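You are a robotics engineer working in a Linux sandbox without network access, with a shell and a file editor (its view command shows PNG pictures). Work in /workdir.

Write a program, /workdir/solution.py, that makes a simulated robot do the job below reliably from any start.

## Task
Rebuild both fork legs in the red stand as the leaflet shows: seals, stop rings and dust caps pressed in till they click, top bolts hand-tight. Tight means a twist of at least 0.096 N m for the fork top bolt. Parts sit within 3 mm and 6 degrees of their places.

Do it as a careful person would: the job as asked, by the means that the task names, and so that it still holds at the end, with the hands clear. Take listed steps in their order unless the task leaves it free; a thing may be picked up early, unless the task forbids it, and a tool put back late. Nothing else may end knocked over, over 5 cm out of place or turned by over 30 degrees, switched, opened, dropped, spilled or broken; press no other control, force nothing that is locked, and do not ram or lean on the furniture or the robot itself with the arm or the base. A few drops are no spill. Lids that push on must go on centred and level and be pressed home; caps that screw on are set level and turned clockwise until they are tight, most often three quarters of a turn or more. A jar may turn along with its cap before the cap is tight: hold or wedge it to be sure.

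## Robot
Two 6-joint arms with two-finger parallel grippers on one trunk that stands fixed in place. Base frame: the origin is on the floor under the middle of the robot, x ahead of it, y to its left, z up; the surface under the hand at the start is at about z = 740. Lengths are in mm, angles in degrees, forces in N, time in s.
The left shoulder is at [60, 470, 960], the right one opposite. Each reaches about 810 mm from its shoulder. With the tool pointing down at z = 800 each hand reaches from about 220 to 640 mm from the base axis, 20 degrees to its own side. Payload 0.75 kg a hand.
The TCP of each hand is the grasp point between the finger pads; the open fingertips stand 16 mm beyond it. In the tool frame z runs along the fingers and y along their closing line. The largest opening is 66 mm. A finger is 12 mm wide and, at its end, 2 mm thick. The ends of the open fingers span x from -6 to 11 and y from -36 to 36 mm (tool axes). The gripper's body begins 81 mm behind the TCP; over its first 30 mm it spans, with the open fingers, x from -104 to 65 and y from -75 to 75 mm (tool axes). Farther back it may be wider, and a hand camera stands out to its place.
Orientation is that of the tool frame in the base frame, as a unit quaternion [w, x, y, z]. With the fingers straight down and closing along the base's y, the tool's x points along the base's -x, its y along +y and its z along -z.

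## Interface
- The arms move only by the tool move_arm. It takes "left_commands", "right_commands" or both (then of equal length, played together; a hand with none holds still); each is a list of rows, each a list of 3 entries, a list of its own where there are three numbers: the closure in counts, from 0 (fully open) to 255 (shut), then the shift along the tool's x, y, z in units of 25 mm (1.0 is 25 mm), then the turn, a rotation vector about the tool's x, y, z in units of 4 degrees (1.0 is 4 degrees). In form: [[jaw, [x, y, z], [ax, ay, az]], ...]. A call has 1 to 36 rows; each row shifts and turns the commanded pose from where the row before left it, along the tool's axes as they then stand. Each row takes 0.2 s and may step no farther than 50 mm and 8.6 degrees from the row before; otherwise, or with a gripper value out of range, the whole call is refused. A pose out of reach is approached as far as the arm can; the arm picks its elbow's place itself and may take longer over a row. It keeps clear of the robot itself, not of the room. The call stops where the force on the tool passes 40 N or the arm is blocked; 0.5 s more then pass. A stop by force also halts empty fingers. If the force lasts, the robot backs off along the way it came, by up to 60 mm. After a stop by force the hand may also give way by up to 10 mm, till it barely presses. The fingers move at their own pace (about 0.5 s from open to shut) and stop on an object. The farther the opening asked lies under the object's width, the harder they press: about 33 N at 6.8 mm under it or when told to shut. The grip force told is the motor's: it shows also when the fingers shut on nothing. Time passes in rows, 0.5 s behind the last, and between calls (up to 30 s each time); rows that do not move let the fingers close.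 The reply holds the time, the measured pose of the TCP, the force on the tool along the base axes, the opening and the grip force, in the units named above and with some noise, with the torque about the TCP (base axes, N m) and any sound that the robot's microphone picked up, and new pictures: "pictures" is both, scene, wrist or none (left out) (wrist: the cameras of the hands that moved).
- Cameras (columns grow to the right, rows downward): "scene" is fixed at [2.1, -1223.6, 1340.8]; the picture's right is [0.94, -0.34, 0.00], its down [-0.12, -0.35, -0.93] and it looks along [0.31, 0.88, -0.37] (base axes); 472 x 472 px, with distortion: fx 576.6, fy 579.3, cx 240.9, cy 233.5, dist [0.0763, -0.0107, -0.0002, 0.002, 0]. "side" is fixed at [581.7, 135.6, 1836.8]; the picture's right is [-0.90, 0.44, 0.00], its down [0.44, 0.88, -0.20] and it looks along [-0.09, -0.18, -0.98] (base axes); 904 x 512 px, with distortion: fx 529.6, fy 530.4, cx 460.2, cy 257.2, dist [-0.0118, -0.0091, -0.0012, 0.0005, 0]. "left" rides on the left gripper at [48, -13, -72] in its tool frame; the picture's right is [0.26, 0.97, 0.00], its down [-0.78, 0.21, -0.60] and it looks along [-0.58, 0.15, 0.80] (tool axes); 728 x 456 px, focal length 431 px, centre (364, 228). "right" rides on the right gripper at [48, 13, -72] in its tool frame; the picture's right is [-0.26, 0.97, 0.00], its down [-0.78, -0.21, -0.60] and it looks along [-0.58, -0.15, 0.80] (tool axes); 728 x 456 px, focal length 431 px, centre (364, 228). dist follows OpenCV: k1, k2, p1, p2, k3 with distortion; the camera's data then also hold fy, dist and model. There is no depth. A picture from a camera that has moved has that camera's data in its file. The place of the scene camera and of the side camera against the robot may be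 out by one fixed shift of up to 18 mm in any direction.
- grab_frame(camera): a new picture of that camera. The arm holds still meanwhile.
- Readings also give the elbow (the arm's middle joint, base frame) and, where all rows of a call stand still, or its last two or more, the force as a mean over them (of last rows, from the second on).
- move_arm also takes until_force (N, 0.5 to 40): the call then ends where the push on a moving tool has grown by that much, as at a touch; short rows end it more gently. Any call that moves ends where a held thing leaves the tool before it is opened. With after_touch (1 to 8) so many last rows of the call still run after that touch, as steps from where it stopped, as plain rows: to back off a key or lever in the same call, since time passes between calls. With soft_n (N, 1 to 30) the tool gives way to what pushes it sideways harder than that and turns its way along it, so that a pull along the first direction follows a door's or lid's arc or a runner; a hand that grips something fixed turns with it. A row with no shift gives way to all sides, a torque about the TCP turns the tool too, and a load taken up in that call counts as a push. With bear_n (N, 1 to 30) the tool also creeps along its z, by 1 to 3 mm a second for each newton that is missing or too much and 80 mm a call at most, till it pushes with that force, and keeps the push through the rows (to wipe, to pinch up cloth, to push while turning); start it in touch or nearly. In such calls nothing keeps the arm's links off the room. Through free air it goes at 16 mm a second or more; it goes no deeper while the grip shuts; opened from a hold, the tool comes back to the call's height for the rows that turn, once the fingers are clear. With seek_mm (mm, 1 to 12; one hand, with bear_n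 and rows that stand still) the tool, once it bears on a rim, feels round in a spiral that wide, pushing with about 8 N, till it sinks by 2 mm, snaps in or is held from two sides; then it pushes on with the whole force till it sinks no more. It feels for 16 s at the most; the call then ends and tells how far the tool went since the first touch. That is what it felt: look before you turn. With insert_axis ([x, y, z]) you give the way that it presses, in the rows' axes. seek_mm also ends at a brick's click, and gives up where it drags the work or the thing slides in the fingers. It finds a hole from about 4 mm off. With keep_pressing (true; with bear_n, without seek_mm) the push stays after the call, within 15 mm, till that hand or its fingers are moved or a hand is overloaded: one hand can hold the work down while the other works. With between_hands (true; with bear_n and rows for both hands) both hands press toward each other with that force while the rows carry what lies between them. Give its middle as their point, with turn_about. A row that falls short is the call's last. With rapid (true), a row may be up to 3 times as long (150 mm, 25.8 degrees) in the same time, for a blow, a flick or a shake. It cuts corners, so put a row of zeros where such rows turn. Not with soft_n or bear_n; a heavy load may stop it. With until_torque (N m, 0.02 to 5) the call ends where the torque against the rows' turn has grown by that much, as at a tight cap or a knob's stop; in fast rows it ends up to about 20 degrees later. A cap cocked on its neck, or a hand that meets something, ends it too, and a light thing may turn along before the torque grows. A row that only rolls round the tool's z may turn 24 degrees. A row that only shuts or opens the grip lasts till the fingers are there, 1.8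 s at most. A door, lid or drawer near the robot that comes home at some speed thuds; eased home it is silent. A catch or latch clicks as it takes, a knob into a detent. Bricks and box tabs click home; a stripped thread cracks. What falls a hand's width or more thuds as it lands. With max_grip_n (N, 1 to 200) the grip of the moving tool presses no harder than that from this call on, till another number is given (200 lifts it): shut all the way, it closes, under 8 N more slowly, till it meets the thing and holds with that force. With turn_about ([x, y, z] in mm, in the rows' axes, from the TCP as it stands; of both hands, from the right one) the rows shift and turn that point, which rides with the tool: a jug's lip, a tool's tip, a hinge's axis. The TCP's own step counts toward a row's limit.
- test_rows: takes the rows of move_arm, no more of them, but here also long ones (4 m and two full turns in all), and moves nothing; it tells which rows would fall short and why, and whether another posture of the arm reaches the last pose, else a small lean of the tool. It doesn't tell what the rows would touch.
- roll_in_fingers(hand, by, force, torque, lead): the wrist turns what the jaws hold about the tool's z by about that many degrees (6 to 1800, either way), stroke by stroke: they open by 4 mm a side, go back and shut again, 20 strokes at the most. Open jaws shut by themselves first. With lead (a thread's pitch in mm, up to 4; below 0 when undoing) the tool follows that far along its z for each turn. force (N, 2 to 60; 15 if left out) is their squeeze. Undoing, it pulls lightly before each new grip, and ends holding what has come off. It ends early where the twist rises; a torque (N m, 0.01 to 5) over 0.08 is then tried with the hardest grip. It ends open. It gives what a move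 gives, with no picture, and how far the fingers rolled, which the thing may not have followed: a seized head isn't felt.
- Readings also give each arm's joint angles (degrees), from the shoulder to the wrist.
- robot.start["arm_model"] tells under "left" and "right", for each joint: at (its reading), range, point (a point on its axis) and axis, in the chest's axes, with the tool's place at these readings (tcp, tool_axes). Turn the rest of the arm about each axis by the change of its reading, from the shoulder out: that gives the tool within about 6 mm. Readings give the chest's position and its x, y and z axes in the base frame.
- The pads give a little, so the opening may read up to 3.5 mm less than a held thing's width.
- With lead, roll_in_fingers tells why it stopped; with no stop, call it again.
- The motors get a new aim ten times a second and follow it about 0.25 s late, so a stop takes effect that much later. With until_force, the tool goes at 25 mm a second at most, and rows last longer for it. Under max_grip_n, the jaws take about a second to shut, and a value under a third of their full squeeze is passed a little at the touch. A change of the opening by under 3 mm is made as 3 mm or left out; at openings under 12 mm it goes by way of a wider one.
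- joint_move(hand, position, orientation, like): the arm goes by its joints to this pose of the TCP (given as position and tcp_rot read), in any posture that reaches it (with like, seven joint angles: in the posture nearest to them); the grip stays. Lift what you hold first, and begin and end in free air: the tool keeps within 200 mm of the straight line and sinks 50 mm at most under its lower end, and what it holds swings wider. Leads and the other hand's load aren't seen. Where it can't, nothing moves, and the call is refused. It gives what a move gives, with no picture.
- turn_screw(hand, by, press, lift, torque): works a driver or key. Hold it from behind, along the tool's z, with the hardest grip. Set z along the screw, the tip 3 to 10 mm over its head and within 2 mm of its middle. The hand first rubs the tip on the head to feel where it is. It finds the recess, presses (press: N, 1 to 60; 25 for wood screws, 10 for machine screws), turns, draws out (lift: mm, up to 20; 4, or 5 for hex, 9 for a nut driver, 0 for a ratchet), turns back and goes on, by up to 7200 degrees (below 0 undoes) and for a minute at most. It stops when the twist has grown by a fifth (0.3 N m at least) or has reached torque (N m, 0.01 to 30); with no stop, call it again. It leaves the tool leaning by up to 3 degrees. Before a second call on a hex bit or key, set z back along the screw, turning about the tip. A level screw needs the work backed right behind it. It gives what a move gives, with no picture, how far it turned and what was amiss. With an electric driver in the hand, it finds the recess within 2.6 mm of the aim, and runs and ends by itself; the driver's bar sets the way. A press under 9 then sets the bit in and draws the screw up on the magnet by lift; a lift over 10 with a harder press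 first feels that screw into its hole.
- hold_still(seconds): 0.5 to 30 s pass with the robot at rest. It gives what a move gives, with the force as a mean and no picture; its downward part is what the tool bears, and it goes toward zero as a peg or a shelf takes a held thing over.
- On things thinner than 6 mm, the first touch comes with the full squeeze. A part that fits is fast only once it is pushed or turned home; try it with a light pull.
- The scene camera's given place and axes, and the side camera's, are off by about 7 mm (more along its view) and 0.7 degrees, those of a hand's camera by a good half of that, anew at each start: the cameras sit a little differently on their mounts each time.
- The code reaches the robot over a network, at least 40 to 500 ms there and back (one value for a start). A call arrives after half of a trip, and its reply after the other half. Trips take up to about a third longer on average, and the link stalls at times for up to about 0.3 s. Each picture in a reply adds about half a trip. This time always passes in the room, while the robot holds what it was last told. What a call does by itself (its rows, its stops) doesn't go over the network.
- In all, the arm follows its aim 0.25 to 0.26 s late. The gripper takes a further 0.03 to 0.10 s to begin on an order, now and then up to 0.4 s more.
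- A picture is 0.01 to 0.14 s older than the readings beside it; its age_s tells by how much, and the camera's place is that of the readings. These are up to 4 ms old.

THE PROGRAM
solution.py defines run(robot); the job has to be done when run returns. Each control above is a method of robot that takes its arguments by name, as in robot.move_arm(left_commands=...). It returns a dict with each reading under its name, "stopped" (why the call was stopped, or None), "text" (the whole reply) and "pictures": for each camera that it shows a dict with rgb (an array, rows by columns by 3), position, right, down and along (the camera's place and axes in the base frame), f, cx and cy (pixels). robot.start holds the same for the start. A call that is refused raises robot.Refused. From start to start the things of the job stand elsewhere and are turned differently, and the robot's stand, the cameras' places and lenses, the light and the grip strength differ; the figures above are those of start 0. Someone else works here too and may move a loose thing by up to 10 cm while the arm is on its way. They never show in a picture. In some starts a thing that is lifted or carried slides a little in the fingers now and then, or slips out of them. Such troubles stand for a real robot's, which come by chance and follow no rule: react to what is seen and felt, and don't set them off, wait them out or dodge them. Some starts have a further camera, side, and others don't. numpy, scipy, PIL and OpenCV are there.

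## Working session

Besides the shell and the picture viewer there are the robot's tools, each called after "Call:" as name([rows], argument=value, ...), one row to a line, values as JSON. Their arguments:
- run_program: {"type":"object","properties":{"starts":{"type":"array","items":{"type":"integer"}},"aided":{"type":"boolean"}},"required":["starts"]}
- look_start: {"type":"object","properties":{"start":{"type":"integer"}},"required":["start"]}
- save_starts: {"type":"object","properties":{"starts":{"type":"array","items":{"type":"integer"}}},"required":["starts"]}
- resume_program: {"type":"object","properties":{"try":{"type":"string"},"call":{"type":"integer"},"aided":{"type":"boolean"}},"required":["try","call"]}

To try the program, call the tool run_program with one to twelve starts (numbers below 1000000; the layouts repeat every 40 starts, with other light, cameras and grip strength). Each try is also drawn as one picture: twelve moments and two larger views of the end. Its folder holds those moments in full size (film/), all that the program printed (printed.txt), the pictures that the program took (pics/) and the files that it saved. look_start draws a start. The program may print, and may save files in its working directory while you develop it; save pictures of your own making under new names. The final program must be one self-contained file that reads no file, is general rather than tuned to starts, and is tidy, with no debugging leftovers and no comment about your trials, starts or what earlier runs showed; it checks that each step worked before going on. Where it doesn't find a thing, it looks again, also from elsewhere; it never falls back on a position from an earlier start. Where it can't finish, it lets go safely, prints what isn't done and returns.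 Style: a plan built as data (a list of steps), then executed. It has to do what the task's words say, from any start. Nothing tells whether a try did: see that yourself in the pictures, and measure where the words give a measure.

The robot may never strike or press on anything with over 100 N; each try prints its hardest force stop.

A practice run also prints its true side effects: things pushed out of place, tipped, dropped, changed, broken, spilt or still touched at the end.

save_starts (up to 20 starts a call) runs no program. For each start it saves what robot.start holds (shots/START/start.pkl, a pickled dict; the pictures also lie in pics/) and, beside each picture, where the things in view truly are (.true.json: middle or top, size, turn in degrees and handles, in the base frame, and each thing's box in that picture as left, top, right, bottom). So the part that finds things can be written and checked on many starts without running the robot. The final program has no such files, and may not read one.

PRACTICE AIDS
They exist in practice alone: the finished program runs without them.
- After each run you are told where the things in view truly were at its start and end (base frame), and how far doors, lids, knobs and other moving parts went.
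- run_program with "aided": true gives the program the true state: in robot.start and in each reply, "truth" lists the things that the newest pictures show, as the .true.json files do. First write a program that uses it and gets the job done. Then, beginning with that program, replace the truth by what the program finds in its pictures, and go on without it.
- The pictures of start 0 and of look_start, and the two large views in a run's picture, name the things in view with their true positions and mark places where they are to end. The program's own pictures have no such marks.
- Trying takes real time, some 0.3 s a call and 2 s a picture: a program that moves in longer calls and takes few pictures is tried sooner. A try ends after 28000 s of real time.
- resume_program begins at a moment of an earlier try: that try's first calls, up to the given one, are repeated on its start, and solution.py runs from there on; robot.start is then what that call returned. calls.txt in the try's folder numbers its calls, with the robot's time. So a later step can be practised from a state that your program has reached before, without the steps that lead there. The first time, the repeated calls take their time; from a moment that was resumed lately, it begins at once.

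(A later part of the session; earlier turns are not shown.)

```bash
cd /workdir; wc -l src/*.py; ls runs | tail -20; cat src/10_geometry.py src/15_shapes.py src/20_world.py
```

```text
   168 src/10_geometry.py
   101 src/15_shapes.py
    85 src/20_world.py
   390 src/30_arm.py
   245 src/40_vision.py
   157 src/50_calibration.py
   141 src/55_looking.py
   154 src/60_parts.py
   130 src/65_grasps.py
   264 src/70_fetching.py
   407 src/75_fitting.py
   122 src/78_screwing.py
    88 src/80_plan.py
  2452 total
040_start22
040_start28
040_start3
041_start0
041_start22
042_start0
042_start1
042_start12
042_start15
042_start19
042_start25
042_start5
042_start7
043_start1
044_start12
044_start19
044_start28
044_start29
044_start4
044_start6
"""Rebuilds two fork legs with two soft arms and their hand cameras.

Lengths are in mm and angles in degrees. All places are given in the frame of the kit (tray and stand), which is
found anew at each start, together with the errors of each arm's joint readings and of its camera mount.
"""
import itertools
from dataclasses import dataclass

import cv2
import numpy as np
from scipy.ndimage import maximum_filter1d
from scipy.optimize import least_squares
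from scipy.spatial import ConvexHull
from scipy.spatial.distance import cdist
from scipy.spatial.transform import Rotation

# ---------------------------------------------------------------------------------------------------- geometry

X, Y, Z = np.eye(3)


def unit(v):
    v = np.asarray(v, float)
    return v / (np.linalg.norm(v, axis=-1, keepdims=True) + 1e-12)


def norm(v):
    return np.linalg.norm(v, axis=-1)


def angle_between(a, b):
    return np.degrees(np.arccos(np.clip(np.sum(unit(a) * unit(b), -1), -1, 1)))


def about(axis, degrees):
    """Rotation matrices about the coordinate axis 0, 1 or 2, for one angle or an array of them."""
    a = np.radians(degrees)
    i, j = (axis + 1) % 3, (axis + 2) % 3
    m = np.zeros(np.shape(a) + (3, 3))
    m[..., axis, axis] = 1
    m[..., i, i] = m[..., j, j] = np.cos(a)
    m[..., j, i] = np.sin(a)
    m[..., i, j] = -np.sin(a)
    return m


def turn(vector):
    return cv2.Rodrigues(np.radians(np.asarray(vector, float)))[0]


def turn_vector(matrix):
    return Rotation.from_matrix(matrix).as_rotvec(degrees=True)


def turn_onto(a, b):
    """The shortest rotation that takes direction a to direction b."""
    return turn(unit(np.cross(a, b)) * angle_between(a, b))


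def frame(position=(0, 0, 0), axes=np.eye(3)):
    position, axes = np.asarray(position, float), np.asarray(axes, float)
    m = np.zeros(np.broadcast_shapes(position.shape[:-1], axes.shape[:-2]) + (4, 4))
    m[..., :3, :3], m[..., :3, 3], m[..., 3, 3] = axes, position, 1
    return m


def frame_along(position, axis):
    """A frame whose z is the given axis."""
    z = unit(axis)
    x = unit(np.cross(Y if abs(z[1]) < 0.8 else X, z))
    return frame(position, np.c_[x, np.cross(z, x), z])


def inverse(pose):
    axes = np.swapaxes(pose[..., :3, :3], -1, -2)
    return frame(-(axes @ pose[..., :3, 3:])[..., 0], axes)


def carry(pose, points):
    return np.asarray(points, float) @ np.swapaxes(pose[..., :3, :3], -1, -2) + (
        pose[:3, 3] if pose.ndim == 2 else pose[:, None, :3, 3])


def shifted(pose, by):
    return frame(pose[..., :3, 3] + by, pose[..., :3, :3])


def blend(a, b, share):
    return frame(a[:3, 3] + share * (b[:3, 3] - a[:3, 3]),
                 a[:3, :3] @ turn(share * turn_vector(a[:3, :3].T @ b[:3, :3])))


def leaning(heading, tilt, roll):
    """Tool axes: the fingers lean from straight down toward a heading; at roll 180 the camera is on top."""
    return about(2, heading) @ about(1, 180 - np.asarray(tilt, float)) @ about(2, roll)


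def circle(radius, height=0.0, count=24):
    a = np.arange(count) * 2 * np.pi / count
    return np.c_[radius * np.cos(a), radius * np.sin(a), np.full(count, float(height))]


# ---------------------------------------------------------------------------------------------------- the robot's build

HANDS = ("left", "right")
SIDE = {"left": 1, "right": -1}
SHOULDER = {hand: np.array([60.0, 470 * SIDE[hand], 960]) for hand in HANDS}
UPPER_ARM, FOREARM, WRIST_TO_TCP = np.array([60.0, 0, 300]), 300.0, 199.7
READING_SIGN = {"left": np.array([-1.0, 1, 1, -1, 1, -1]), "right": np.ones(6)}
JOINT_LOW = np.array([-120.0, -95, 24, -170, 9, -170])
JOINT_HIGH = np.array([120.0, 66, 165, 170, 118, 170])
FULL_GAP = 66.0


def forward(q):
    """Tool pose, elbow and wrist for joint angles, from the shoulder."""
    q = np.asarray(q, float)
    upper = about(2, q[..., 0]) @ about(1, q[..., 1])
    fore = upper @ about(1, q[..., 2])
    elbow = upper @ UPPER_ARM
    wrist = elbow + FOREARM * fore[..., 2]
    axes = fore @ about(2, q[..., 3]) @ about(1, q[..., 4]) @ about(2, q[..., 5])
    return frame(wrist + WRIST_TO_TCP * axes[..., 2], axes), elbow, wrist


def backward(pose):
    """Joint angles (elbow up, wrist bent forward) for tool poses given from the shoulder."""
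    axes = pose[..., :3, :3]
    w = pose[..., :3, 3] - WRIST_TO_TCP * axes[..., 2]
    upper, d = norm(UPPER_ARM), norm(w)
    waist = np.degrees(np.arctan2(w[..., 1], w[..., 0]))
    slope = np.degrees(np.arctan2(norm(w[..., :2]), w[..., 2]))
    at_shoulder = np.degrees(np.arccos(np.clip((upper ** 2 + d * d - FOREARM ** 2) / (2 * upper * d), -1, 1)))
    at_wrist = np.degrees(np.arccos(np.clip((FOREARM ** 2 + d * d - upper ** 2) / (2 * FOREARM * d), -1, 1)))
    shoulder = slope - at_shoulder - np.degrees(np.arctan2(UPPER_ARM[0], UPPER_ARM[2]))
    m = np.swapaxes(about(2, waist) @ about(1, slope + at_wrist), -1, -2) @ axes
    return np.stack([waist, shoulder, slope + at_wrist - shoulder,
                     np.degrees(np.arctan2(m[..., 1, 2], m[..., 0, 2])),
                     np.degrees(np.arccos(np.clip(m[..., 2, 2], -1, 1))),
                     np.degrees(np.arctan2(m[..., 2, 1], -m[..., 2, 0]))], -1)


def joint_room(q):
    """How many degrees the tightest joint has left; below 0 the pose is out of reach."""
    return np.minimum(q - JOINT_LOW, JOINT_HIGH - q).min(-1)


def jacobian(q):
    """Shift (mm) and turn (degrees) of the tool for a degree of each joint."""
    poses = forward(np.vstack([q, q + 1e-3 * np.eye(6)]))[0]
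    return 1e3 * np.c_[poses[1:, :3, 3] - poses[0, :3, 3], turn_vector(poses[1:, :3, :3] @ poses[0, :3, :3].T)].T


def finger_balls(gap):
    """Balls (x, y, z, radius) on the faces of both fingers, in the tool frame."""
    tip = np.array([[-1.3, 0, 15.8], [8.5, 0, 15.8], [8.5, 2.2, 15.8], [-1.3, 2.2, 15.8]])
    root = np.array([[-24.0, 6, -47], [24, 6, -47], [21, 27, -47], [-21, 27, -47]])
    rings = [tip + (root - tip) * share for share in (0, 0.08, 0.17, 0.3, 0.45, 0.62, 0.8, 1)]
    one = np.vstack(rings + [(ring + np.roll(ring, 1, 0)) / 2 for ring in rings[3:]])
    one = np.vstack([np.c_[one, np.zeros(len(one))], [[x, 16, -56, 12] for x in (-16, 0, 17)]]) + [0, gap / 2, 0, 0]
    return np.vstack([one, one * [1, -1, 1, 1]])


BODY_BALLS = np.array(
    [[x, y, -87, 14] for x in (-9, 9) for y in range(-63, 64, 21)]
    + [[x, y, z, 13] for x, z in ((-32, -91), (-52, -98), (-72, -102), (-93, -106), (-102, -112)) for y in (-12, 12)]
    + [[x, y, z, 13] for x, z in ((30, -90), (48, -83), (52, -100), (32, -112)) for y in (-18, 0, 18)]
    + [[0, 0, z, 34] for z in (-125, -155, -185, -205)], float)
# ---------------------------------------------------------------------------------------------------- turned shapes

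def line_points(a, b, spacing):
    a, b = np.asarray(a, float), np.asarray(b, float)
    count = max(2, int(norm(b - a) / spacing))
    return a + (b - a) * ((np.arange(count) + 0.5) / count)[:, None], np.tile(unit(b - a), (count, 1))


def joined(pieces):
    return np.vstack([p for p, _ in pieces]), np.vstack([t for _, t in pieces])


class Shape:
    """A body of revolution about z. Its profile lists (radius, height, whether that circle shows as an edge)."""
    CELL = 0.2
    round_up_to = np.inf

    def __init__(self, *profile, pitch=0.0):
        self.profile, self.pitch = np.array(profile, float), pitch
        self.radius, self.bottom, self.top = self.profile[:, 0].max(), self.profile[:, 1].min(), self.profile[:, 1].max()
        self.length = self.top - self.bottom
        self.spacing = max(1.2, self.length / 60)
        corners = np.rint((self.profile[:, :2] - [0, self.bottom]) / self.CELL).astype(np.int32) + [0, 4]
        solid = np.zeros((corners[:, 1].max() + 5, corners[:, 0].max() + 5), np.uint8)
        self.solid = cv2.erode(cv2.fillPoly(solid, [corners], 1), np.ones((5, 5), np.uint8)) > 0

    def hit(self, eye, points):
        """The height at which the line from the eye to each point meets the body first, or nan. All in the body's frame."""
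        way = eye - points
        square, mixed = (way[:, :2] ** 2).sum(1) + 1e-9, (way[:, :2] * points[:, :2]).sum(1)
        root = np.sqrt(np.maximum(mixed ** 2 - square * ((points[:, :2] ** 2).sum(1) - self.radius ** 2), 0))
        ends = np.sort((np.array([self.bottom, self.top]) - points[:, 2:]) / (way[:, 2:] + 1e-9), 1)
        enter = np.maximum(np.maximum((-mixed - root) / square, ends[:, 0]), 0)
        leave = np.minimum(np.minimum((root - mixed) / square, ends[:, 1]), 1)
        near = leave > enter
        t = enter[near, None] + (leave - enter)[near, None] * np.linspace(1, 0.01, 28) ** 1.5
        p = points[near, None] + t[..., None] * way[near, None]
        rows = np.clip(np.rint((p[..., 2] - self.bottom) / self.CELL).astype(int) + 4, 0, len(self.solid) - 1)
        columns = np.minimum(np.rint(norm(p[..., :2]) / self.CELL).astype(int), self.solid.shape[1] - 1)
        inside = self.solid[rows, columns]
        heights = np.full(len(points), np.nan)
        heights[near] = np.where(inside.any(1), p[np.arange(len(p)), inside.argmax(1), 2], np.nan)
        return heights

    def hides(self, eye, points):
        return np.isfinite(self.hit(eye, points))

    def edges(self, eye):
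        """Points and tangents of the circles and outlines that the body itself does not hide from the eye."""
        pieces = []
        for (r, z, shown), (next_r, next_z, _) in zip(self.profile, np.roll(self.profile, -1, 0)):
            if shown:
                points = circle(r, z, 64)
                pieces.append((points, np.cross(Z, points) / r))
            if next_z - z > 1.6 and r > 0 and z < self.round_up_to:
                cosine = (r + (next_r - r) / (next_z - z) * (eye[2] - z)) / (norm(eye[:2]) + 1e-9)
                for side in (-1, 1) if abs(cosine) < 0.97 else ():
                    out = about(2, side * np.degrees(np.arccos(cosine))) @ unit(eye * [1, 1, 0])
                    pieces.append(line_points(r * out + Z * z, next_r * out + Z * next_z, self.spacing))
        points, tangents = joined(pieces)
        clear = ~self.hides(eye, points)
        return points[clear], tangents[clear]


class HexHeaded(Shape):
    """A turned shape with a chamfered hexagon on top, one corner of it along x."""
    round_up_to, CORNER, CHAMFER, TOP_CORNER = 1.0, 11.2, 1.0, 10.3

    def edges(self, eye):
        foot, shoulder = circle(self.CORNER, 1.5, 6), circle(self.CORNER, self.top - self.CHAMFER, 6)
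        top = circle(self.TOP_CORNER, self.top, 6)
        facing = ((eye - foot) * (foot + np.roll(foot, -1, 0)) * [1, 1, 0]).sum(1) > 0
        lines = [(top[k - 1], top[k]) for k in range(6)] + [(shoulder[k - 1], shoulder[k]) for k in range(6)]
        lines += [(foot[k - 1], foot[k]) for k in range(6) if facing[k - 1]]
        lines += [(foot[k], shoulder[k]) for k in range(6) if facing[k] or facing[k - 1]]
        points, tangents = joined([line_points(a, b, self.spacing) for a, b in lines])
        clear = ~self.hides(eye, points)
        return joined([super().edges(eye), (points[clear], tangents[clear])])


SHAPES = {
    "leg": Shape((13.3, 900, 0), (19, 900, 0), (19, 918, 0), (24, 935, 1), (24, 960.2, 1), (23.3, 961, 0),
                 (20, 961, 1), (19, 959.5, 0), (19, 939.5, 0), (13.3, 939.5, 0)),
    "tube top": Shape((11.05, 1036, 0), (13, 1036, 0), (13, 1065.3, 1), (12.2, 1066, 0), (11.05, 1066, 1)),
    "capped leg": Shape((0, 918, 0), (19, 918, 0), (24, 935, 1), (24, 960.2, 1), (22.5, 962.5, 0), (22.5, 968.3, 1),
                        (16, 973.5, 1), (13, 973.5, 0), (13, 1030, 0), (0, 1030, 0)),
    "driver": Shape((0, -30, 0), (17.7, -30, 1), (17.7, 18, 0), (21, 18, 1), (21, 28.5, 1), (19.25, 30, 1), (0, 30, 0)),
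    "washer": Shape((13.9, -0.8, 0), (18, -0.8, 0), (18, 0.8, 1), (13.9, 0.8, 1)),
    "seal": Shape((13.4, -5, 1), (18.5, -5, 1), (18.5, 5, 1), (14.45, 5, 1), (13.4, 3, 0)),
    "ring": Shape((16.9, -0.6, 0), (17.95, -0.6, 0), (17.95, 0, 1), (16.9, 0, 1)),
    "tube": Shape((11, -130, 0), (12.2, -129.6, 1), (13, -128.8, 0), (13.05, -126.3, 1), (13.05, -111, 1), (13, -111, 0),
                  (13, 129.3, 1), (12.2, 130, 0), (11.05, 130, 1)),
    "cap": Shape((13.5, -8.5, 1), (17.6, -8.5, 1), (18.3, -7.5, 0), (18.3, -2.5, 0), (22.5, -2.5, 1), (22.5, 3.3, 1),
                 (16, 8.5, 1), (13.5, 8.5, 1)),
    "damper": Shape((0, -50, 0), (6.1, -50, 1), (6.1, 38, 0), (10.2, 38, 1), (10.3, 41.5, 1), (10.3, 46.5, 1),
                    (10, 50, 1), (0, 50, 0)),
    "spring": Shape((6.8, -59.4, 0), (8.5, -60, 1), (9, -59, 0), (9, 59.2, 1), (8.5, 60, 0), (6.8, 59.4, 1), pitch=7.5),
    "spacer": Shape((7.2, -13, 1), (10, -13, 1), (10, 13, 1), (7.1, 13, 1)),
    "bolt": HexHeaded((0, -12.5, 0), (9.6, -12.5, 1), (10.42, -11.7, 0), (10.42, -1.2, 0), (13, -1.2, 1), (13, 0.9, 1),
                      (12.3, 1.5, 0), (9.9, 1.5, 0), (9.9, 11.5, 0), (9.0, 12.5, 0), (0, 12.5, 0)),
}
# ---------------------------------------------------------------------------------------------------- the kit

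TABLE, TRAY, RIM, TUBE_TOP = 740.0, 749.0, 961.0, 1066.0
TRAY_LOW, TRAY_HIGH = np.array([290.0, -380]), np.array([600.0, 380])
LEG = {hand: np.array([465.0, 60 * SIDE[hand], 0]) for hand in HANDS}
HOLDERS = {"washer": (327, 135, 763.6), "ring": (327, 270, 763.6), "damper": (394, 180, 761), "spring": (504, 200, 764),
           "tube": (564, 225.5, 768)}
DRIVER_HOME = np.array([335.0, 0, 779])

# Boxes as (least x, most x, least y, most y, top); those of the second list stand on both sides of the stand.
BOXES = [(150, 1300, -1000, 1000, TABLE), (290, 600, -380, 380, TRAY), (400, 530, -100, 100, 761),
         (440, 490, -98, 98, 800), (420, 510, -78, 78, 915),
         (622, 900, -700, -45, 780), (640, 900, -700, -45, 840), (667, 900, -700, -45, 900), (695, 900, -700, -45, 1015)]
PAIRED_BOXES = [(290, 600, 380, 390, 767), (382, 406, 139, 151, 758), (382, 406, 194, 206, 758), (490, 518, 154, 166, 760),
                (490, 518, 234, 246, 760), (547, 581, 129, 141, 763), (547, 581, 309, 321, 763)]
BOXES += PAIRED_BOXES + [(x0, x1, -y1, -y0, top) for x0, x1, y0, y1, top in PAIRED_BOXES]


def floor_at(xy):
    return np.where(np.all((xy[..., :2] > TRAY_LOW) & (xy[..., :2] < TRAY_HIGH), -1), TRAY, TABLE)


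def holder_pose(kind, hand):
    """Where the kit keeps a part: rings flat on their posts, rods level with their tops pointing outward."""
    return frame(np.multiply(HOLDERS[kind], [1, SIDE[hand], 1]), about(0, 0 if kind in ("washer", "ring") else -90 * SIDE[hand]))


@dataclass(eq=False)
class Part:
    kind: str
    pose: np.ndarray

    @property
    def shape(self):
        return SHAPES[self.kind]

    @property
    def place(self):
        return self.pose[:3, 3]


class Room:
    """What the arms have to keep clear of: boxes, upright columns and the loose parts.

    homes are the poses at which parts are kept or were put down, as long as none has been lifted from there.
    """
    FAR = 110.0

    def __init__(self):
        self.parts = []
        self.homes = [Part("driver", frame(DRIVER_HOME))]
        self.homes += [Part(kind, holder_pose(kind, hand)) for kind in HOLDERS for hand in HANDS]
        self.columns = {(hand, "leg"): (LEG[hand], 24, RIM) for hand in HANDS}
        self.columns.update({(hand, kind): (holder_pose(kind, hand)[:3, 3], SHAPES[kind].radius - 1, 762)
                             for hand in HANDS for kind in ("washer", "ring")})
        self.put_robot(np.zeros(3))

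    def put_robot(self, origin):
        self.boxes = BOXES + [(origin[0] - 300, origin[0] + 187, origin[1] - 640, origin[1] + 640, 835)]
        self.columns.update({(hand, "foot"): (origin + SHOULDER[hand], 110, 910) for hand in HANDS})

    def distance(self, points, skip=()):
        """Distance of each point from the nearest thing, up to FAR."""
        flat = points.reshape(-1, 3).astype(np.float32)
        order = np.argsort(flat[:, 2])
        x, y, z = flat[order].T.copy()
        nearest = np.full(len(z), self.FAR, np.float32)

        def meet(count, *gaps):
            outside = np.sqrt(sum(np.maximum(gap, 0) ** 2 for gap in gaps))
            nearest[:count] = np.minimum(nearest[:count], outside + np.minimum(np.maximum.reduce(gaps), 0))

        for x0, x1, y0, y1, top in self.boxes:
            n = np.searchsorted(z, top + self.FAR)
            meet(n, np.maximum(x0 - x[:n], x[:n] - x1), np.maximum(y0 - y[:n], y[:n] - y1), z[:n] - top)
        for name, (centre, radius, top) in self.columns.items():
            n = np.searchsorted(z, top + self.FAR) * (name not in skip)
            meet(n, np.hypot(x[:n] - centre[0], y[:n] - centre[1]) - radius, z[:n] - top)
        for part in self.parts:
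            n = np.searchsorted(z, part.place[2] + 30 + self.FAR) * (part not in skip)
            local = carry(inverse(part.pose), flat[order[:n]])
            meet(n, norm(local[:, :2]) - part.shape.radius, np.abs(local[:, 2]) - part.shape.top)
        result = np.empty_like(nearest)
        result[order] = nearest
        return result.reshape(points.shape[:-1])
```

```bash
cd /workdir; cat src/30_arm.py
```

```text
# ---------------------------------------------------------------------------------------------------- moving an arm

USUAL_PLAY = np.array([0.16, 0.9, 0.25, 0.12, 0.17, 0.1])
USUAL_SAG = np.array([0, -0.4, -0.2, 0, -0.15, 0])
STIFFNESS = np.array([0.75, 4.6, 4.0, 0.55, 0.9, 0.2])
TRAVEL_ROOM = 16.0
STRETCHED = 76.0
UNSTRETCH = np.array([0, 0, 30.0, 0, 10, 0])
SWEEP = np.array([1, 1, 0.8, 0.4, 0.5, 0.3])
NO_LOAD = np.zeros((0, 4))


class Trouble(Exception):
    """A step went wrong; it is tried again from a fresh look."""


class Stopped(Trouble):
    """A move through free air was stopped."""


class NoWay(Trouble):
    """A posture cannot be reached through free air."""


def jaw_for(gap):
    return int(np.clip(round(255 * (1 - gap / FULL_GAP)), 0, 255))


def read_pose(reply, hand):
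    w, x, y, z = reply[hand + "_tcp_rot"]
    return frame(np.array(reply[hand + "_position"]) - SHOULDER[hand], Rotation.from_quat([x, y, z, w]).as_matrix())


class Arm:
    """One arm. Joint angles q are as read; the true pose in the kit's frame follows from offsets and base.

    held is the part in its fingers, with the pose in the tool's frame, and lost is a part as it was when it left them
    unasked. claims are postures that the arm is about to take, and shunned ones have led to a trouble.
    """

    def __init__(self, robot, hand, room):
        self.robot, self.hand, self.room = robot, hand, room
        self.other = None
        self.base = SHOULDER[hand].copy()
        self.offsets = np.zeros(6)
        self.sag, self.slack, self.heading = USUAL_SAG.copy(), USUAL_PLAY.copy(), np.zeros(6)
        self.jaw, self.clicks = 0, 0
        self.held, self.lost, self.claims, self.shunned = None, None, [], []
        self.random = np.random.default_rng(1)
        self.take_in(robot.start)
        self.command, self.aim = read_pose(robot.start, hand), self.q

    def take_in(self, reply):
        """Joins the coarse joint readings with the finer reading of the tool's place."""
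        self.clicks += any(sound in reply.get("text", "") for sound in ("snap", "click"))
        self.gap, self.grip_force = reply[self.hand + "_finger_gap"], reply[self.hand + "_grasp_force"]
        self.force = np.array(reply[self.hand + "_contact_force"], float)
        q = np.array(reply[self.hand + "_joint angles"])[[0, 1, 3, 4, 5, 6]] * READING_SIGN[self.hand]
        told, model = read_pose(reply, self.hand), forward(q)[0]
        weight = np.array([0.6, 0.6, 0.6, 1, 1, 1])
        miss = np.r_[told[:3, 3] - model[:3, 3], turn_vector(told[:3, :3] @ model[:3, :3].T)]
        self.q = q + np.linalg.lstsq(np.vstack([jacobian(q) * weight[:, None], np.eye(6)]),
                                     np.r_[miss * weight, np.zeros(6)], rcond=None)[0]

    def pose_at(self, q):
        return shifted(forward(q + self.offsets)[0], self.base)

    @property
    def pose(self):
        return self.pose_at(self.q)

    def joints_for(self, pose):
        return backward(shifted(pose, -self.base)) - self.offsets

    # -- keeping clear

    @property
    def load(self):
        if self.held is None:
            return NO_LOAD
        shape = self.held.shape
        points = np.vstack([circle(shape.radius, z, 8) for z in np.linspace(shape.bottom, shape.top, 2 + int(shape.length / 14))])
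        return np.c_[carry(self.held.pose, points), np.zeros(len(points))]

    def balls(self, q, gap=None, loaded=True):
        """Centres and radii of balls that cover fingers, load, hand and arm, for rows of joint angles."""
        pose, elbow, wrist = forward(np.atleast_2d(q) + self.offsets)
        hand = np.vstack([finger_balls(self.gap if gap is None else gap), self.load if loaded else NO_LOAD, BODY_BALLS])
        share = np.linspace(0, 1, 7)[None, :, None]
        links = np.concatenate([elbow[:, None] + share * (wrist - elbow)[:, None], share[:, 2:] * elbow[:, None]], 1)
        return (np.concatenate([carry(pose, hand[:, :3]), links], 1) + self.base,
                np.r_[hand[:, 3], np.full(7, 38.0), np.full(5, 50.0)])

    def apart(self, q, their_q):
        """For rows of joint angles, the room between this arm and the other one in any of its given postures."""
        def thinned(arm, rows):
            centres, radii = arm.balls(rows)
            used = (radii > 5) | (np.arange(len(radii)) % 5 == 0)
            return centres[:, used], radii[used]

        (centres, radii), (theirs, their_radii) = thinned(self, q), thinned(self.other, their_q)
        between = cdist(centres.reshape(-1, 3), theirs.reshape(-1, 3)) - np.tile(their_radii, len(theirs))
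        return (between.min(1).reshape(centres.shape[:2]) - radii).min(1)

    def clearance(self, q):
        """For rows of joint angles, the room that the arm has. The hand keeps off the upper arm and the waist's axis."""
        q = np.atleast_2d(q)
        (centres, radii), (_, elbow, wrist) = self.balls(q), forward(q)
        hand, upper = centres[:, :-12] - self.base, unit(elbow)[:, None]
        beside = norm(hand - upper * np.clip((hand * upper).sum(-1, keepdims=True), 0, 300)) - radii[:-12]
        ahead = (wrist * about(2, q[:, 0])[:, :, 0]).sum(1)
        return np.minimum.reduce([(self.room.distance(centres) - radii).min(1), beside.min(1) - 55, ahead - 100,
                                  self.apart(q, np.array([self.other.q] + self.other.claims)) - 10])

    def dislike(self, q):
        """A cost for postures near those that have led to a trouble."""
        return sum(6.0 * (np.abs(q - bad).max(-1) < 20) for bad in self.shunned)

    def advance(self, a, b, need):
        """How far the straight way from a to b is free."""
        path = np.linspace(a, b, int(np.abs(b - a) @ SWEEP / 1.6) + 3)
        for first in range(1, len(path), 16):
            piece = path[first:first + 16]
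            free = self.clearance(piece) >= need(piece)
            if not free.all():
                return path[max(first + free.argmin() - 3, 0)]
        return b

    def route(self, goal):
        """Joint waypoints to the goal: straight, by way of a lift, or by two random trees that grow toward each other."""
        start, ends = self.q, np.array([self.q, goal])
        at_ends = self.clearance(ends)
        if at_ends[1] < -4:
            raise NoWay("the goal of the %s arm is not free" % self.hand)

        def need(q):
            return np.minimum(TRAVEL_ROOM, (at_ends - 2 + 0.5 * np.abs(q[:, None] - ends) @ SWEEP).min(1))

        def grow(tree, q, origin=None):
            if origin is None:
                origin = int(np.argmin([np.abs(node - q) @ SWEEP for node, _ in tree]))
            reached = self.advance(tree[origin][0], q, need)
            if reached is q or np.abs(reached - tree[origin][0]) @ SWEEP > 3:
                tree.append((reached, origin))
            return reached is q

        def joined_at(i, j):
            return self.shortened(self.branch(trees[0], i)[::-1] + self.branch(trees[1], j), need)

        trees = [[(end, None)] for end in (start, goal)]
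        if self.advance(start, goal, need) is goal:
            return [goal]
        for tree in trees:
            for up, back in ((40, 0), (100, 20), (180, 50), (260, 90), (330, 130)):
                pose = self.pose_at(tree[0][0])
                q = self.joints_for(shifted(pose, Z * up - back * unit((pose[:3, 3] - self.base) * [1, 1, 0])))
                if joint_room(q) < 0 or not grow(tree, q, len(tree) - 1):
                    break
        for i, j in sorted(itertools.product(range(len(trees[0])), range(len(trees[1]))), key=sum)[1:]:
            if self.advance(trees[0][i][0], trees[1][j][0], need) is trees[1][j][0]:
                return joined_at(i, j)
        for attempt in range(500):
            tree, other = trees[attempt % 2], trees[1 - attempt % 2]
            near = start + (goal - start) * self.random.uniform(0, 1, 6) if attempt % 4 < 2 else tree[0][0]
            count = len(tree)
            grow(tree, np.clip(near + self.random.normal(0, 25, 6) - [0, 10, 0, 0, 0, 0], JOINT_LOW + UNSTRETCH, JOINT_HIGH))
            if len(tree) > count and grow(other, tree[-1][0]):
                return joined_at(len(trees[0]) - 1, len(trees[1]) - 1)
        raise NoWay("no free way for the %s arm" % self.hand)

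    @staticmethod
    def branch(tree, index):
        nodes = []
        while index is not None:
            node, index = tree[index]
            nodes.append(node)
        return nodes

    def shortened(self, nodes, need):
        path, i = [], 0
        while i < len(nodes) - 1:
            i = next(j for j in range(len(nodes) - 1, i, -1)
                     if j == i + 1 or self.advance(nodes[i], nodes[j], need) is nodes[j])
            path.append(nodes[i])
        return path

    # -- commands

    def send(self, **arguments):
        try:
            reply = self.robot.move_arm(**arguments)
        except self.robot.Refused as refusal:
            raise Trouble("a move was refused: %s" % refusal)
        self.take_in(reply)
        self.other.take_in(reply)
        return reply

    def play(self, aims, **options):
        """Sends joint aims as rows and keeps track of the commanded pose. Gives the reason of a stop, if any."""
        rows, poses, pose = [], [], self.command
        for goal in forward(np.array(aims))[0]:
            spin = turn_vector(pose[:3, :3].T @ goal[:3, :3])
            count = int(max(norm(goal[:3, 3] - pose[:3, 3]) / 49, norm(spin) / 8.5)) + 1
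            step = (goal[:3, 3] - pose[:3, 3]) / count
            for _ in range(count):
                rows.append([int(self.jaw), (step @ pose[:3, :3] / 25).tolist(), (spin / count / 4).tolist()])
                pose = frame(pose[:3, 3] + step, pose[:3, :3] @ turn(spin / count))
                poses.append(pose)
        self.aim = aims[-1]
        for first in range(0, len(rows), 36):
            reply = self.send(**{self.hand + "_commands": rows[first:first + 36]}, **options)
            self.command = poses[first:first + 36][-1]
            if reply["stopped"]:
                self.command, self.aim = read_pose(reply, self.hand), self.q
                return reply["stopped"]
            if self.hand + " hand out of reach" in reply["text"] and norm(self.command[:3, 3] - forward(self.q)[0][:3, 3]) > 25:
                self.shunned.append(aims[-1])
                self.aim = self.q
                return "kept from its way"
        return None

    def lose(self):
        self.lost, self.held = Part(self.held.kind, self.pose @ self.held.pose), None
        raise Trouble("the %s is no longer in the %s hand" % (self.lost.kind, self.hand))

    def feels_held(self):
        """Whether opening and grip force fit the part that the hand is thought to hold."""
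        return 1.2 * self.held.shape.radius < self.gap < 2 * self.held.shape.radius + 3 and self.grip_force > 0.45

    def follow(self, path, touching=False, **options):
        """Leads the joints along a path. Each aim runs ahead by the slack that friction leaves, and by the sag.

        In free air both are learnt from what falls short, and a stop is a trouble. In touch a stop is told instead.
        """
        start = self.q
        moves = np.diff(np.vstack([start, path]), axis=0)
        ways = np.sign(moves) * (np.abs(moves) * len(path) > 0.02)
        aims = list(path + self.sag + ways * self.slack)
        aims[-1] += 0.4 * self.slack * [0, ways[-1, 1] == 0, 0, 0, 0, 0]
        stopped = self.play([(self.aim + aims[0]) / 2] + aims + [aims[-1]] * 2 + [path[-1] + self.sag], **options)
        if stopped and "left the tool" in stopped and self.held:
            self.play([self.aim] * 3)
            if not self.feels_held():
                self.lose()
        way = ways[-1]
        short = (path[-1] - self.q) * np.abs(way)
        short += 0.04 * way * ((self.q - start) * way < 0.015)
        if not touching:
            if stopped:
                raise Stopped("the %s arm was %s" % (self.hand, stopped))
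            reverse = (way * self.heading < 0) & (np.abs(path[-1] - start) < 2)
            self.slack = np.clip(self.slack + 0.2 * short * way * reverse, 0.6 * USUAL_PLAY, 1.7 * USUAL_PLAY)
            self.sag = self.sag + np.clip(np.where(reverse, 0.3, 0.5) * short, -0.7, 0.7)
        self.heading = np.where(way == 0, self.heading, way)
        return stopped

    def paced(self, waypoints, haste):
        """A path through waypoints that starts and ends gently and slows down where the elbow is stretched."""
        path = [self.q]
        for waypoint in waypoints:
            start, shares = path[-1], np.linspace(0, 1, 30)
            q = start + np.outer(shares, waypoint - start)
            poses = forward(q)[0]
            rows = np.maximum(norm(np.diff(poses[:, :3, 3], axis=0)) / 42,
                              norm(turn_vector(np.swapaxes(poses[:-1, :3, :3], 1, 2) @ poses[1:, :3, :3])) / 8.0)
            clock = np.r_[0, np.cumsum(rows / (haste * np.clip((q[1:, 2] - 38) / 42, 0.2, 1)) + 1e-6)]
            ticks = np.linspace(0, clock[-1], int(clock[-1]) + 3)[1:]
            path += list(start + np.outer(np.interp(ticks, clock, shares), waypoint - start))
        return np.array([path[0] + 0.3 * (path[1] - path[0])] + path[1:-1]
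                        + [path[-1] + share * (path[-2] - path[-1]) for share in (0.4, 0.1, 0)])

    def travel(self, goal):
        """Goes to joint angles through free air. A stretched arm may read its own friction as a push, and goes on slower.

        Sag beyond the usual is put down in part to an error in the reckoning of the commanded pose.
        """
        drift = 0.6 * (self.sag - USUAL_SAG)
        self.command = forward(self.aim - drift)[0] @ inverse(forward(self.aim)[0]) @ self.command
        self.aim, self.sag = self.aim - drift, self.sag - drift
        for haste in (1.0, 0.5, 0.4, 0.3, 0.3, 0.3, 0.3, 0.3):
            try:
                self.follow(self.paced(self.route(goal), haste))
                return
            except Stopped as stop:
                if self.q[2] > STRETCHED or "force" not in str(stop):
                    raise
        raise Trouble("the %s arm does not get on" % self.hand)

    def travel_to_any(self, goals):
        """Goes to the first of some postures to which there is a way. Tells whether there was one."""
        for goal in goals:
            try:
                self.travel(goal)
                return True
            except NoWay:
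                self.shunned.append(goal)
        return False

    def glide(self, goal, pace=8.0, **options):
        """Goes straight to a pose, at so many mm a row."""
        start = self.pose
        count = int(max(norm(goal[:3, 3] - start[:3, 3]) / pace,
                        norm(turn_vector(start[:3, :3].T @ goal[:3, :3])) / 5)) + 1
        shares = np.r_[np.arange(1, count), count - 0.3, count] / count
        path = self.joints_for(np.array([blend(start, goal, share) for share in shares]))
        if np.abs(np.diff(np.vstack([self.q, path]), axis=0)).max() > 25 or path[:, 2].min() < 14:
            raise Trouble("the %s arm cannot go straight to its goal" % self.hand)
        return self.follow(path, **options)

    def above(self, goal, point):
        return carry(self.pose, point)[2] - carry(goal, point)[2]

    def miss(self, goal, point, after_dip=False):
        """The shift of a point of the tool and the turn that lead to a goal pose, now or after a dip to its height."""
        pose = self.pose_at(self.dipped(self.q, point, self.above(goal, point) * after_dip))
        return np.r_[carry(goal, point) - carry(pose, point), turn_vector(goal[:3, :3] @ pose[:3, :3].T)]

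    def settle(self, goal, point, within, lean, tries, height=1.0, hover=None):
        """Nudges as few joints as will do till a point of the tool is where the goal pose has it, or something is in the way.

        With hover, a range of heights, the point stays that far over the goal, where a dip will lead it there.
        """
        sag, weight = self.sag, 1 / np.array([within, within, height, lean, lean, lean])
        for left in range(tries, -1, -1):
            miss, above = self.miss(goal, point, bool(hover)), self.above(goal, point)
            astray = above - np.mean(hover) if hover and not hover[0] < above < hover[1] else 0.0
            if norm(miss[:2]) < within and abs(miss[2]) < height and norm(miss[3:]) < lean and not astray:
                return True
            if np.abs(self.sag - sag).max() > 1.1:
                self.sag = sag
                self.play([self.q + sag])
                return False
            moves = jacobian(self.q + self.offsets)
            moves[:3] += np.cross(np.radians(moves[3:].T), self.pose[:3, :3] @ point).T
            effort, rise = 0.04 * norm(moves.T * weight), moves[2]
            if hover:
                moves = moves - np.outer(moves[:, 1], rise / rise[1])
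            best = (np.inf, None)
            for used in itertools.product((0, 1), repeat=6):
                m = moves * weight[:, None] * used
                change = np.linalg.solve(m.T @ m + np.eye(6), m.T @ (miss * weight))
                cost = ((m @ change - miss * weight) ** 2).sum() + change @ change + effort ** 2 @ used
                best = min(best, (cost, change), key=lambda choice: choice[0])
            q, above = self.q + best[1], above + rise @ best[1]
            if hover and not hover[0] < above < hover[1]:
                q = self.dipped(q, point, above - np.mean(hover))
            if left:
                self.follow(q[None])
        return False

    def clear_off(self, distance=45.0):
        """Leaves what the empty fingers are at, by the freest of a few straight ways."""
        pose = self.pose
        back = -unit(pose[:3, 2] * [1, 1, 0])
        ways = unit([back + 0.15 * Z, 0.4 * Z - pose[:3, 2], Z])
        paths = [self.joints_for(shifted(np.tile(pose, (7, 1, 1)), np.outer(np.linspace(0, distance, 7), way))) for way in ways]
        room = [np.minimum(self.clearance(path), 12).sum() + 10 * min(joint_room(path).min(), 0)
                - 10 * max(np.abs(np.diff(path, axis=0)).max() - 15, 0) for path in paths]
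        self.follow(np.clip(paths[np.argmax(room)][1:], JOINT_LOW - 4, JOINT_HIGH + 4), touching=True)

    def dipped(self, q, point, depth):
        """Joint angles with the shoulder alone turned so far that a point of the tool sinks by a depth."""
        reach = norm((carry(self.pose_at(q), point) - self.base)[:2])
        return q + [0, np.degrees(depth / reach), 0, 0, 0, 0]

    def dip(self, point, depth):
        """Lowers a point of the tool by the shoulder alone: friction holds the other joints exactly as they are."""
        return self.follow(np.linspace(self.q, self.dipped(self.q, point, depth), int(abs(depth) / 2) + 3)[1:], touching=True)

    def give(self, point, force):
        """How far the joints give way to a force that the tool exerts at a point."""
        lever = self.pose[:3, :3] @ point
        moves = jacobian(self.q + self.offsets)
        return (np.degrees(moves[:3].T @ force) + moves[3:].T @ np.cross(lever, force)) / 1000 / STIFFNESS

    def push(self, point, forces):
        """Pushes straight down at a point of the tool with one force after the other, till something clicks."""
        aim, clicks, trim = self.aim, self.clicks, np.zeros(3)
        for force in forces:
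            if self.play([aim + self.give(point, -Z * force - trim)] * 2):
                return
            if self.clicks > clicks:
                break
            trim += 0.6 * np.clip(Z * force - self.force, -7, 7)
        self.play([(aim + self.aim) / 2, aim, aim])

    def set_gap(self, gap, rows=1, **options):
        self.jaw = jaw_for(gap)
        if self.play([self.aim] * rows, **options):
            self.play([self.aim] * rows, **options)
```

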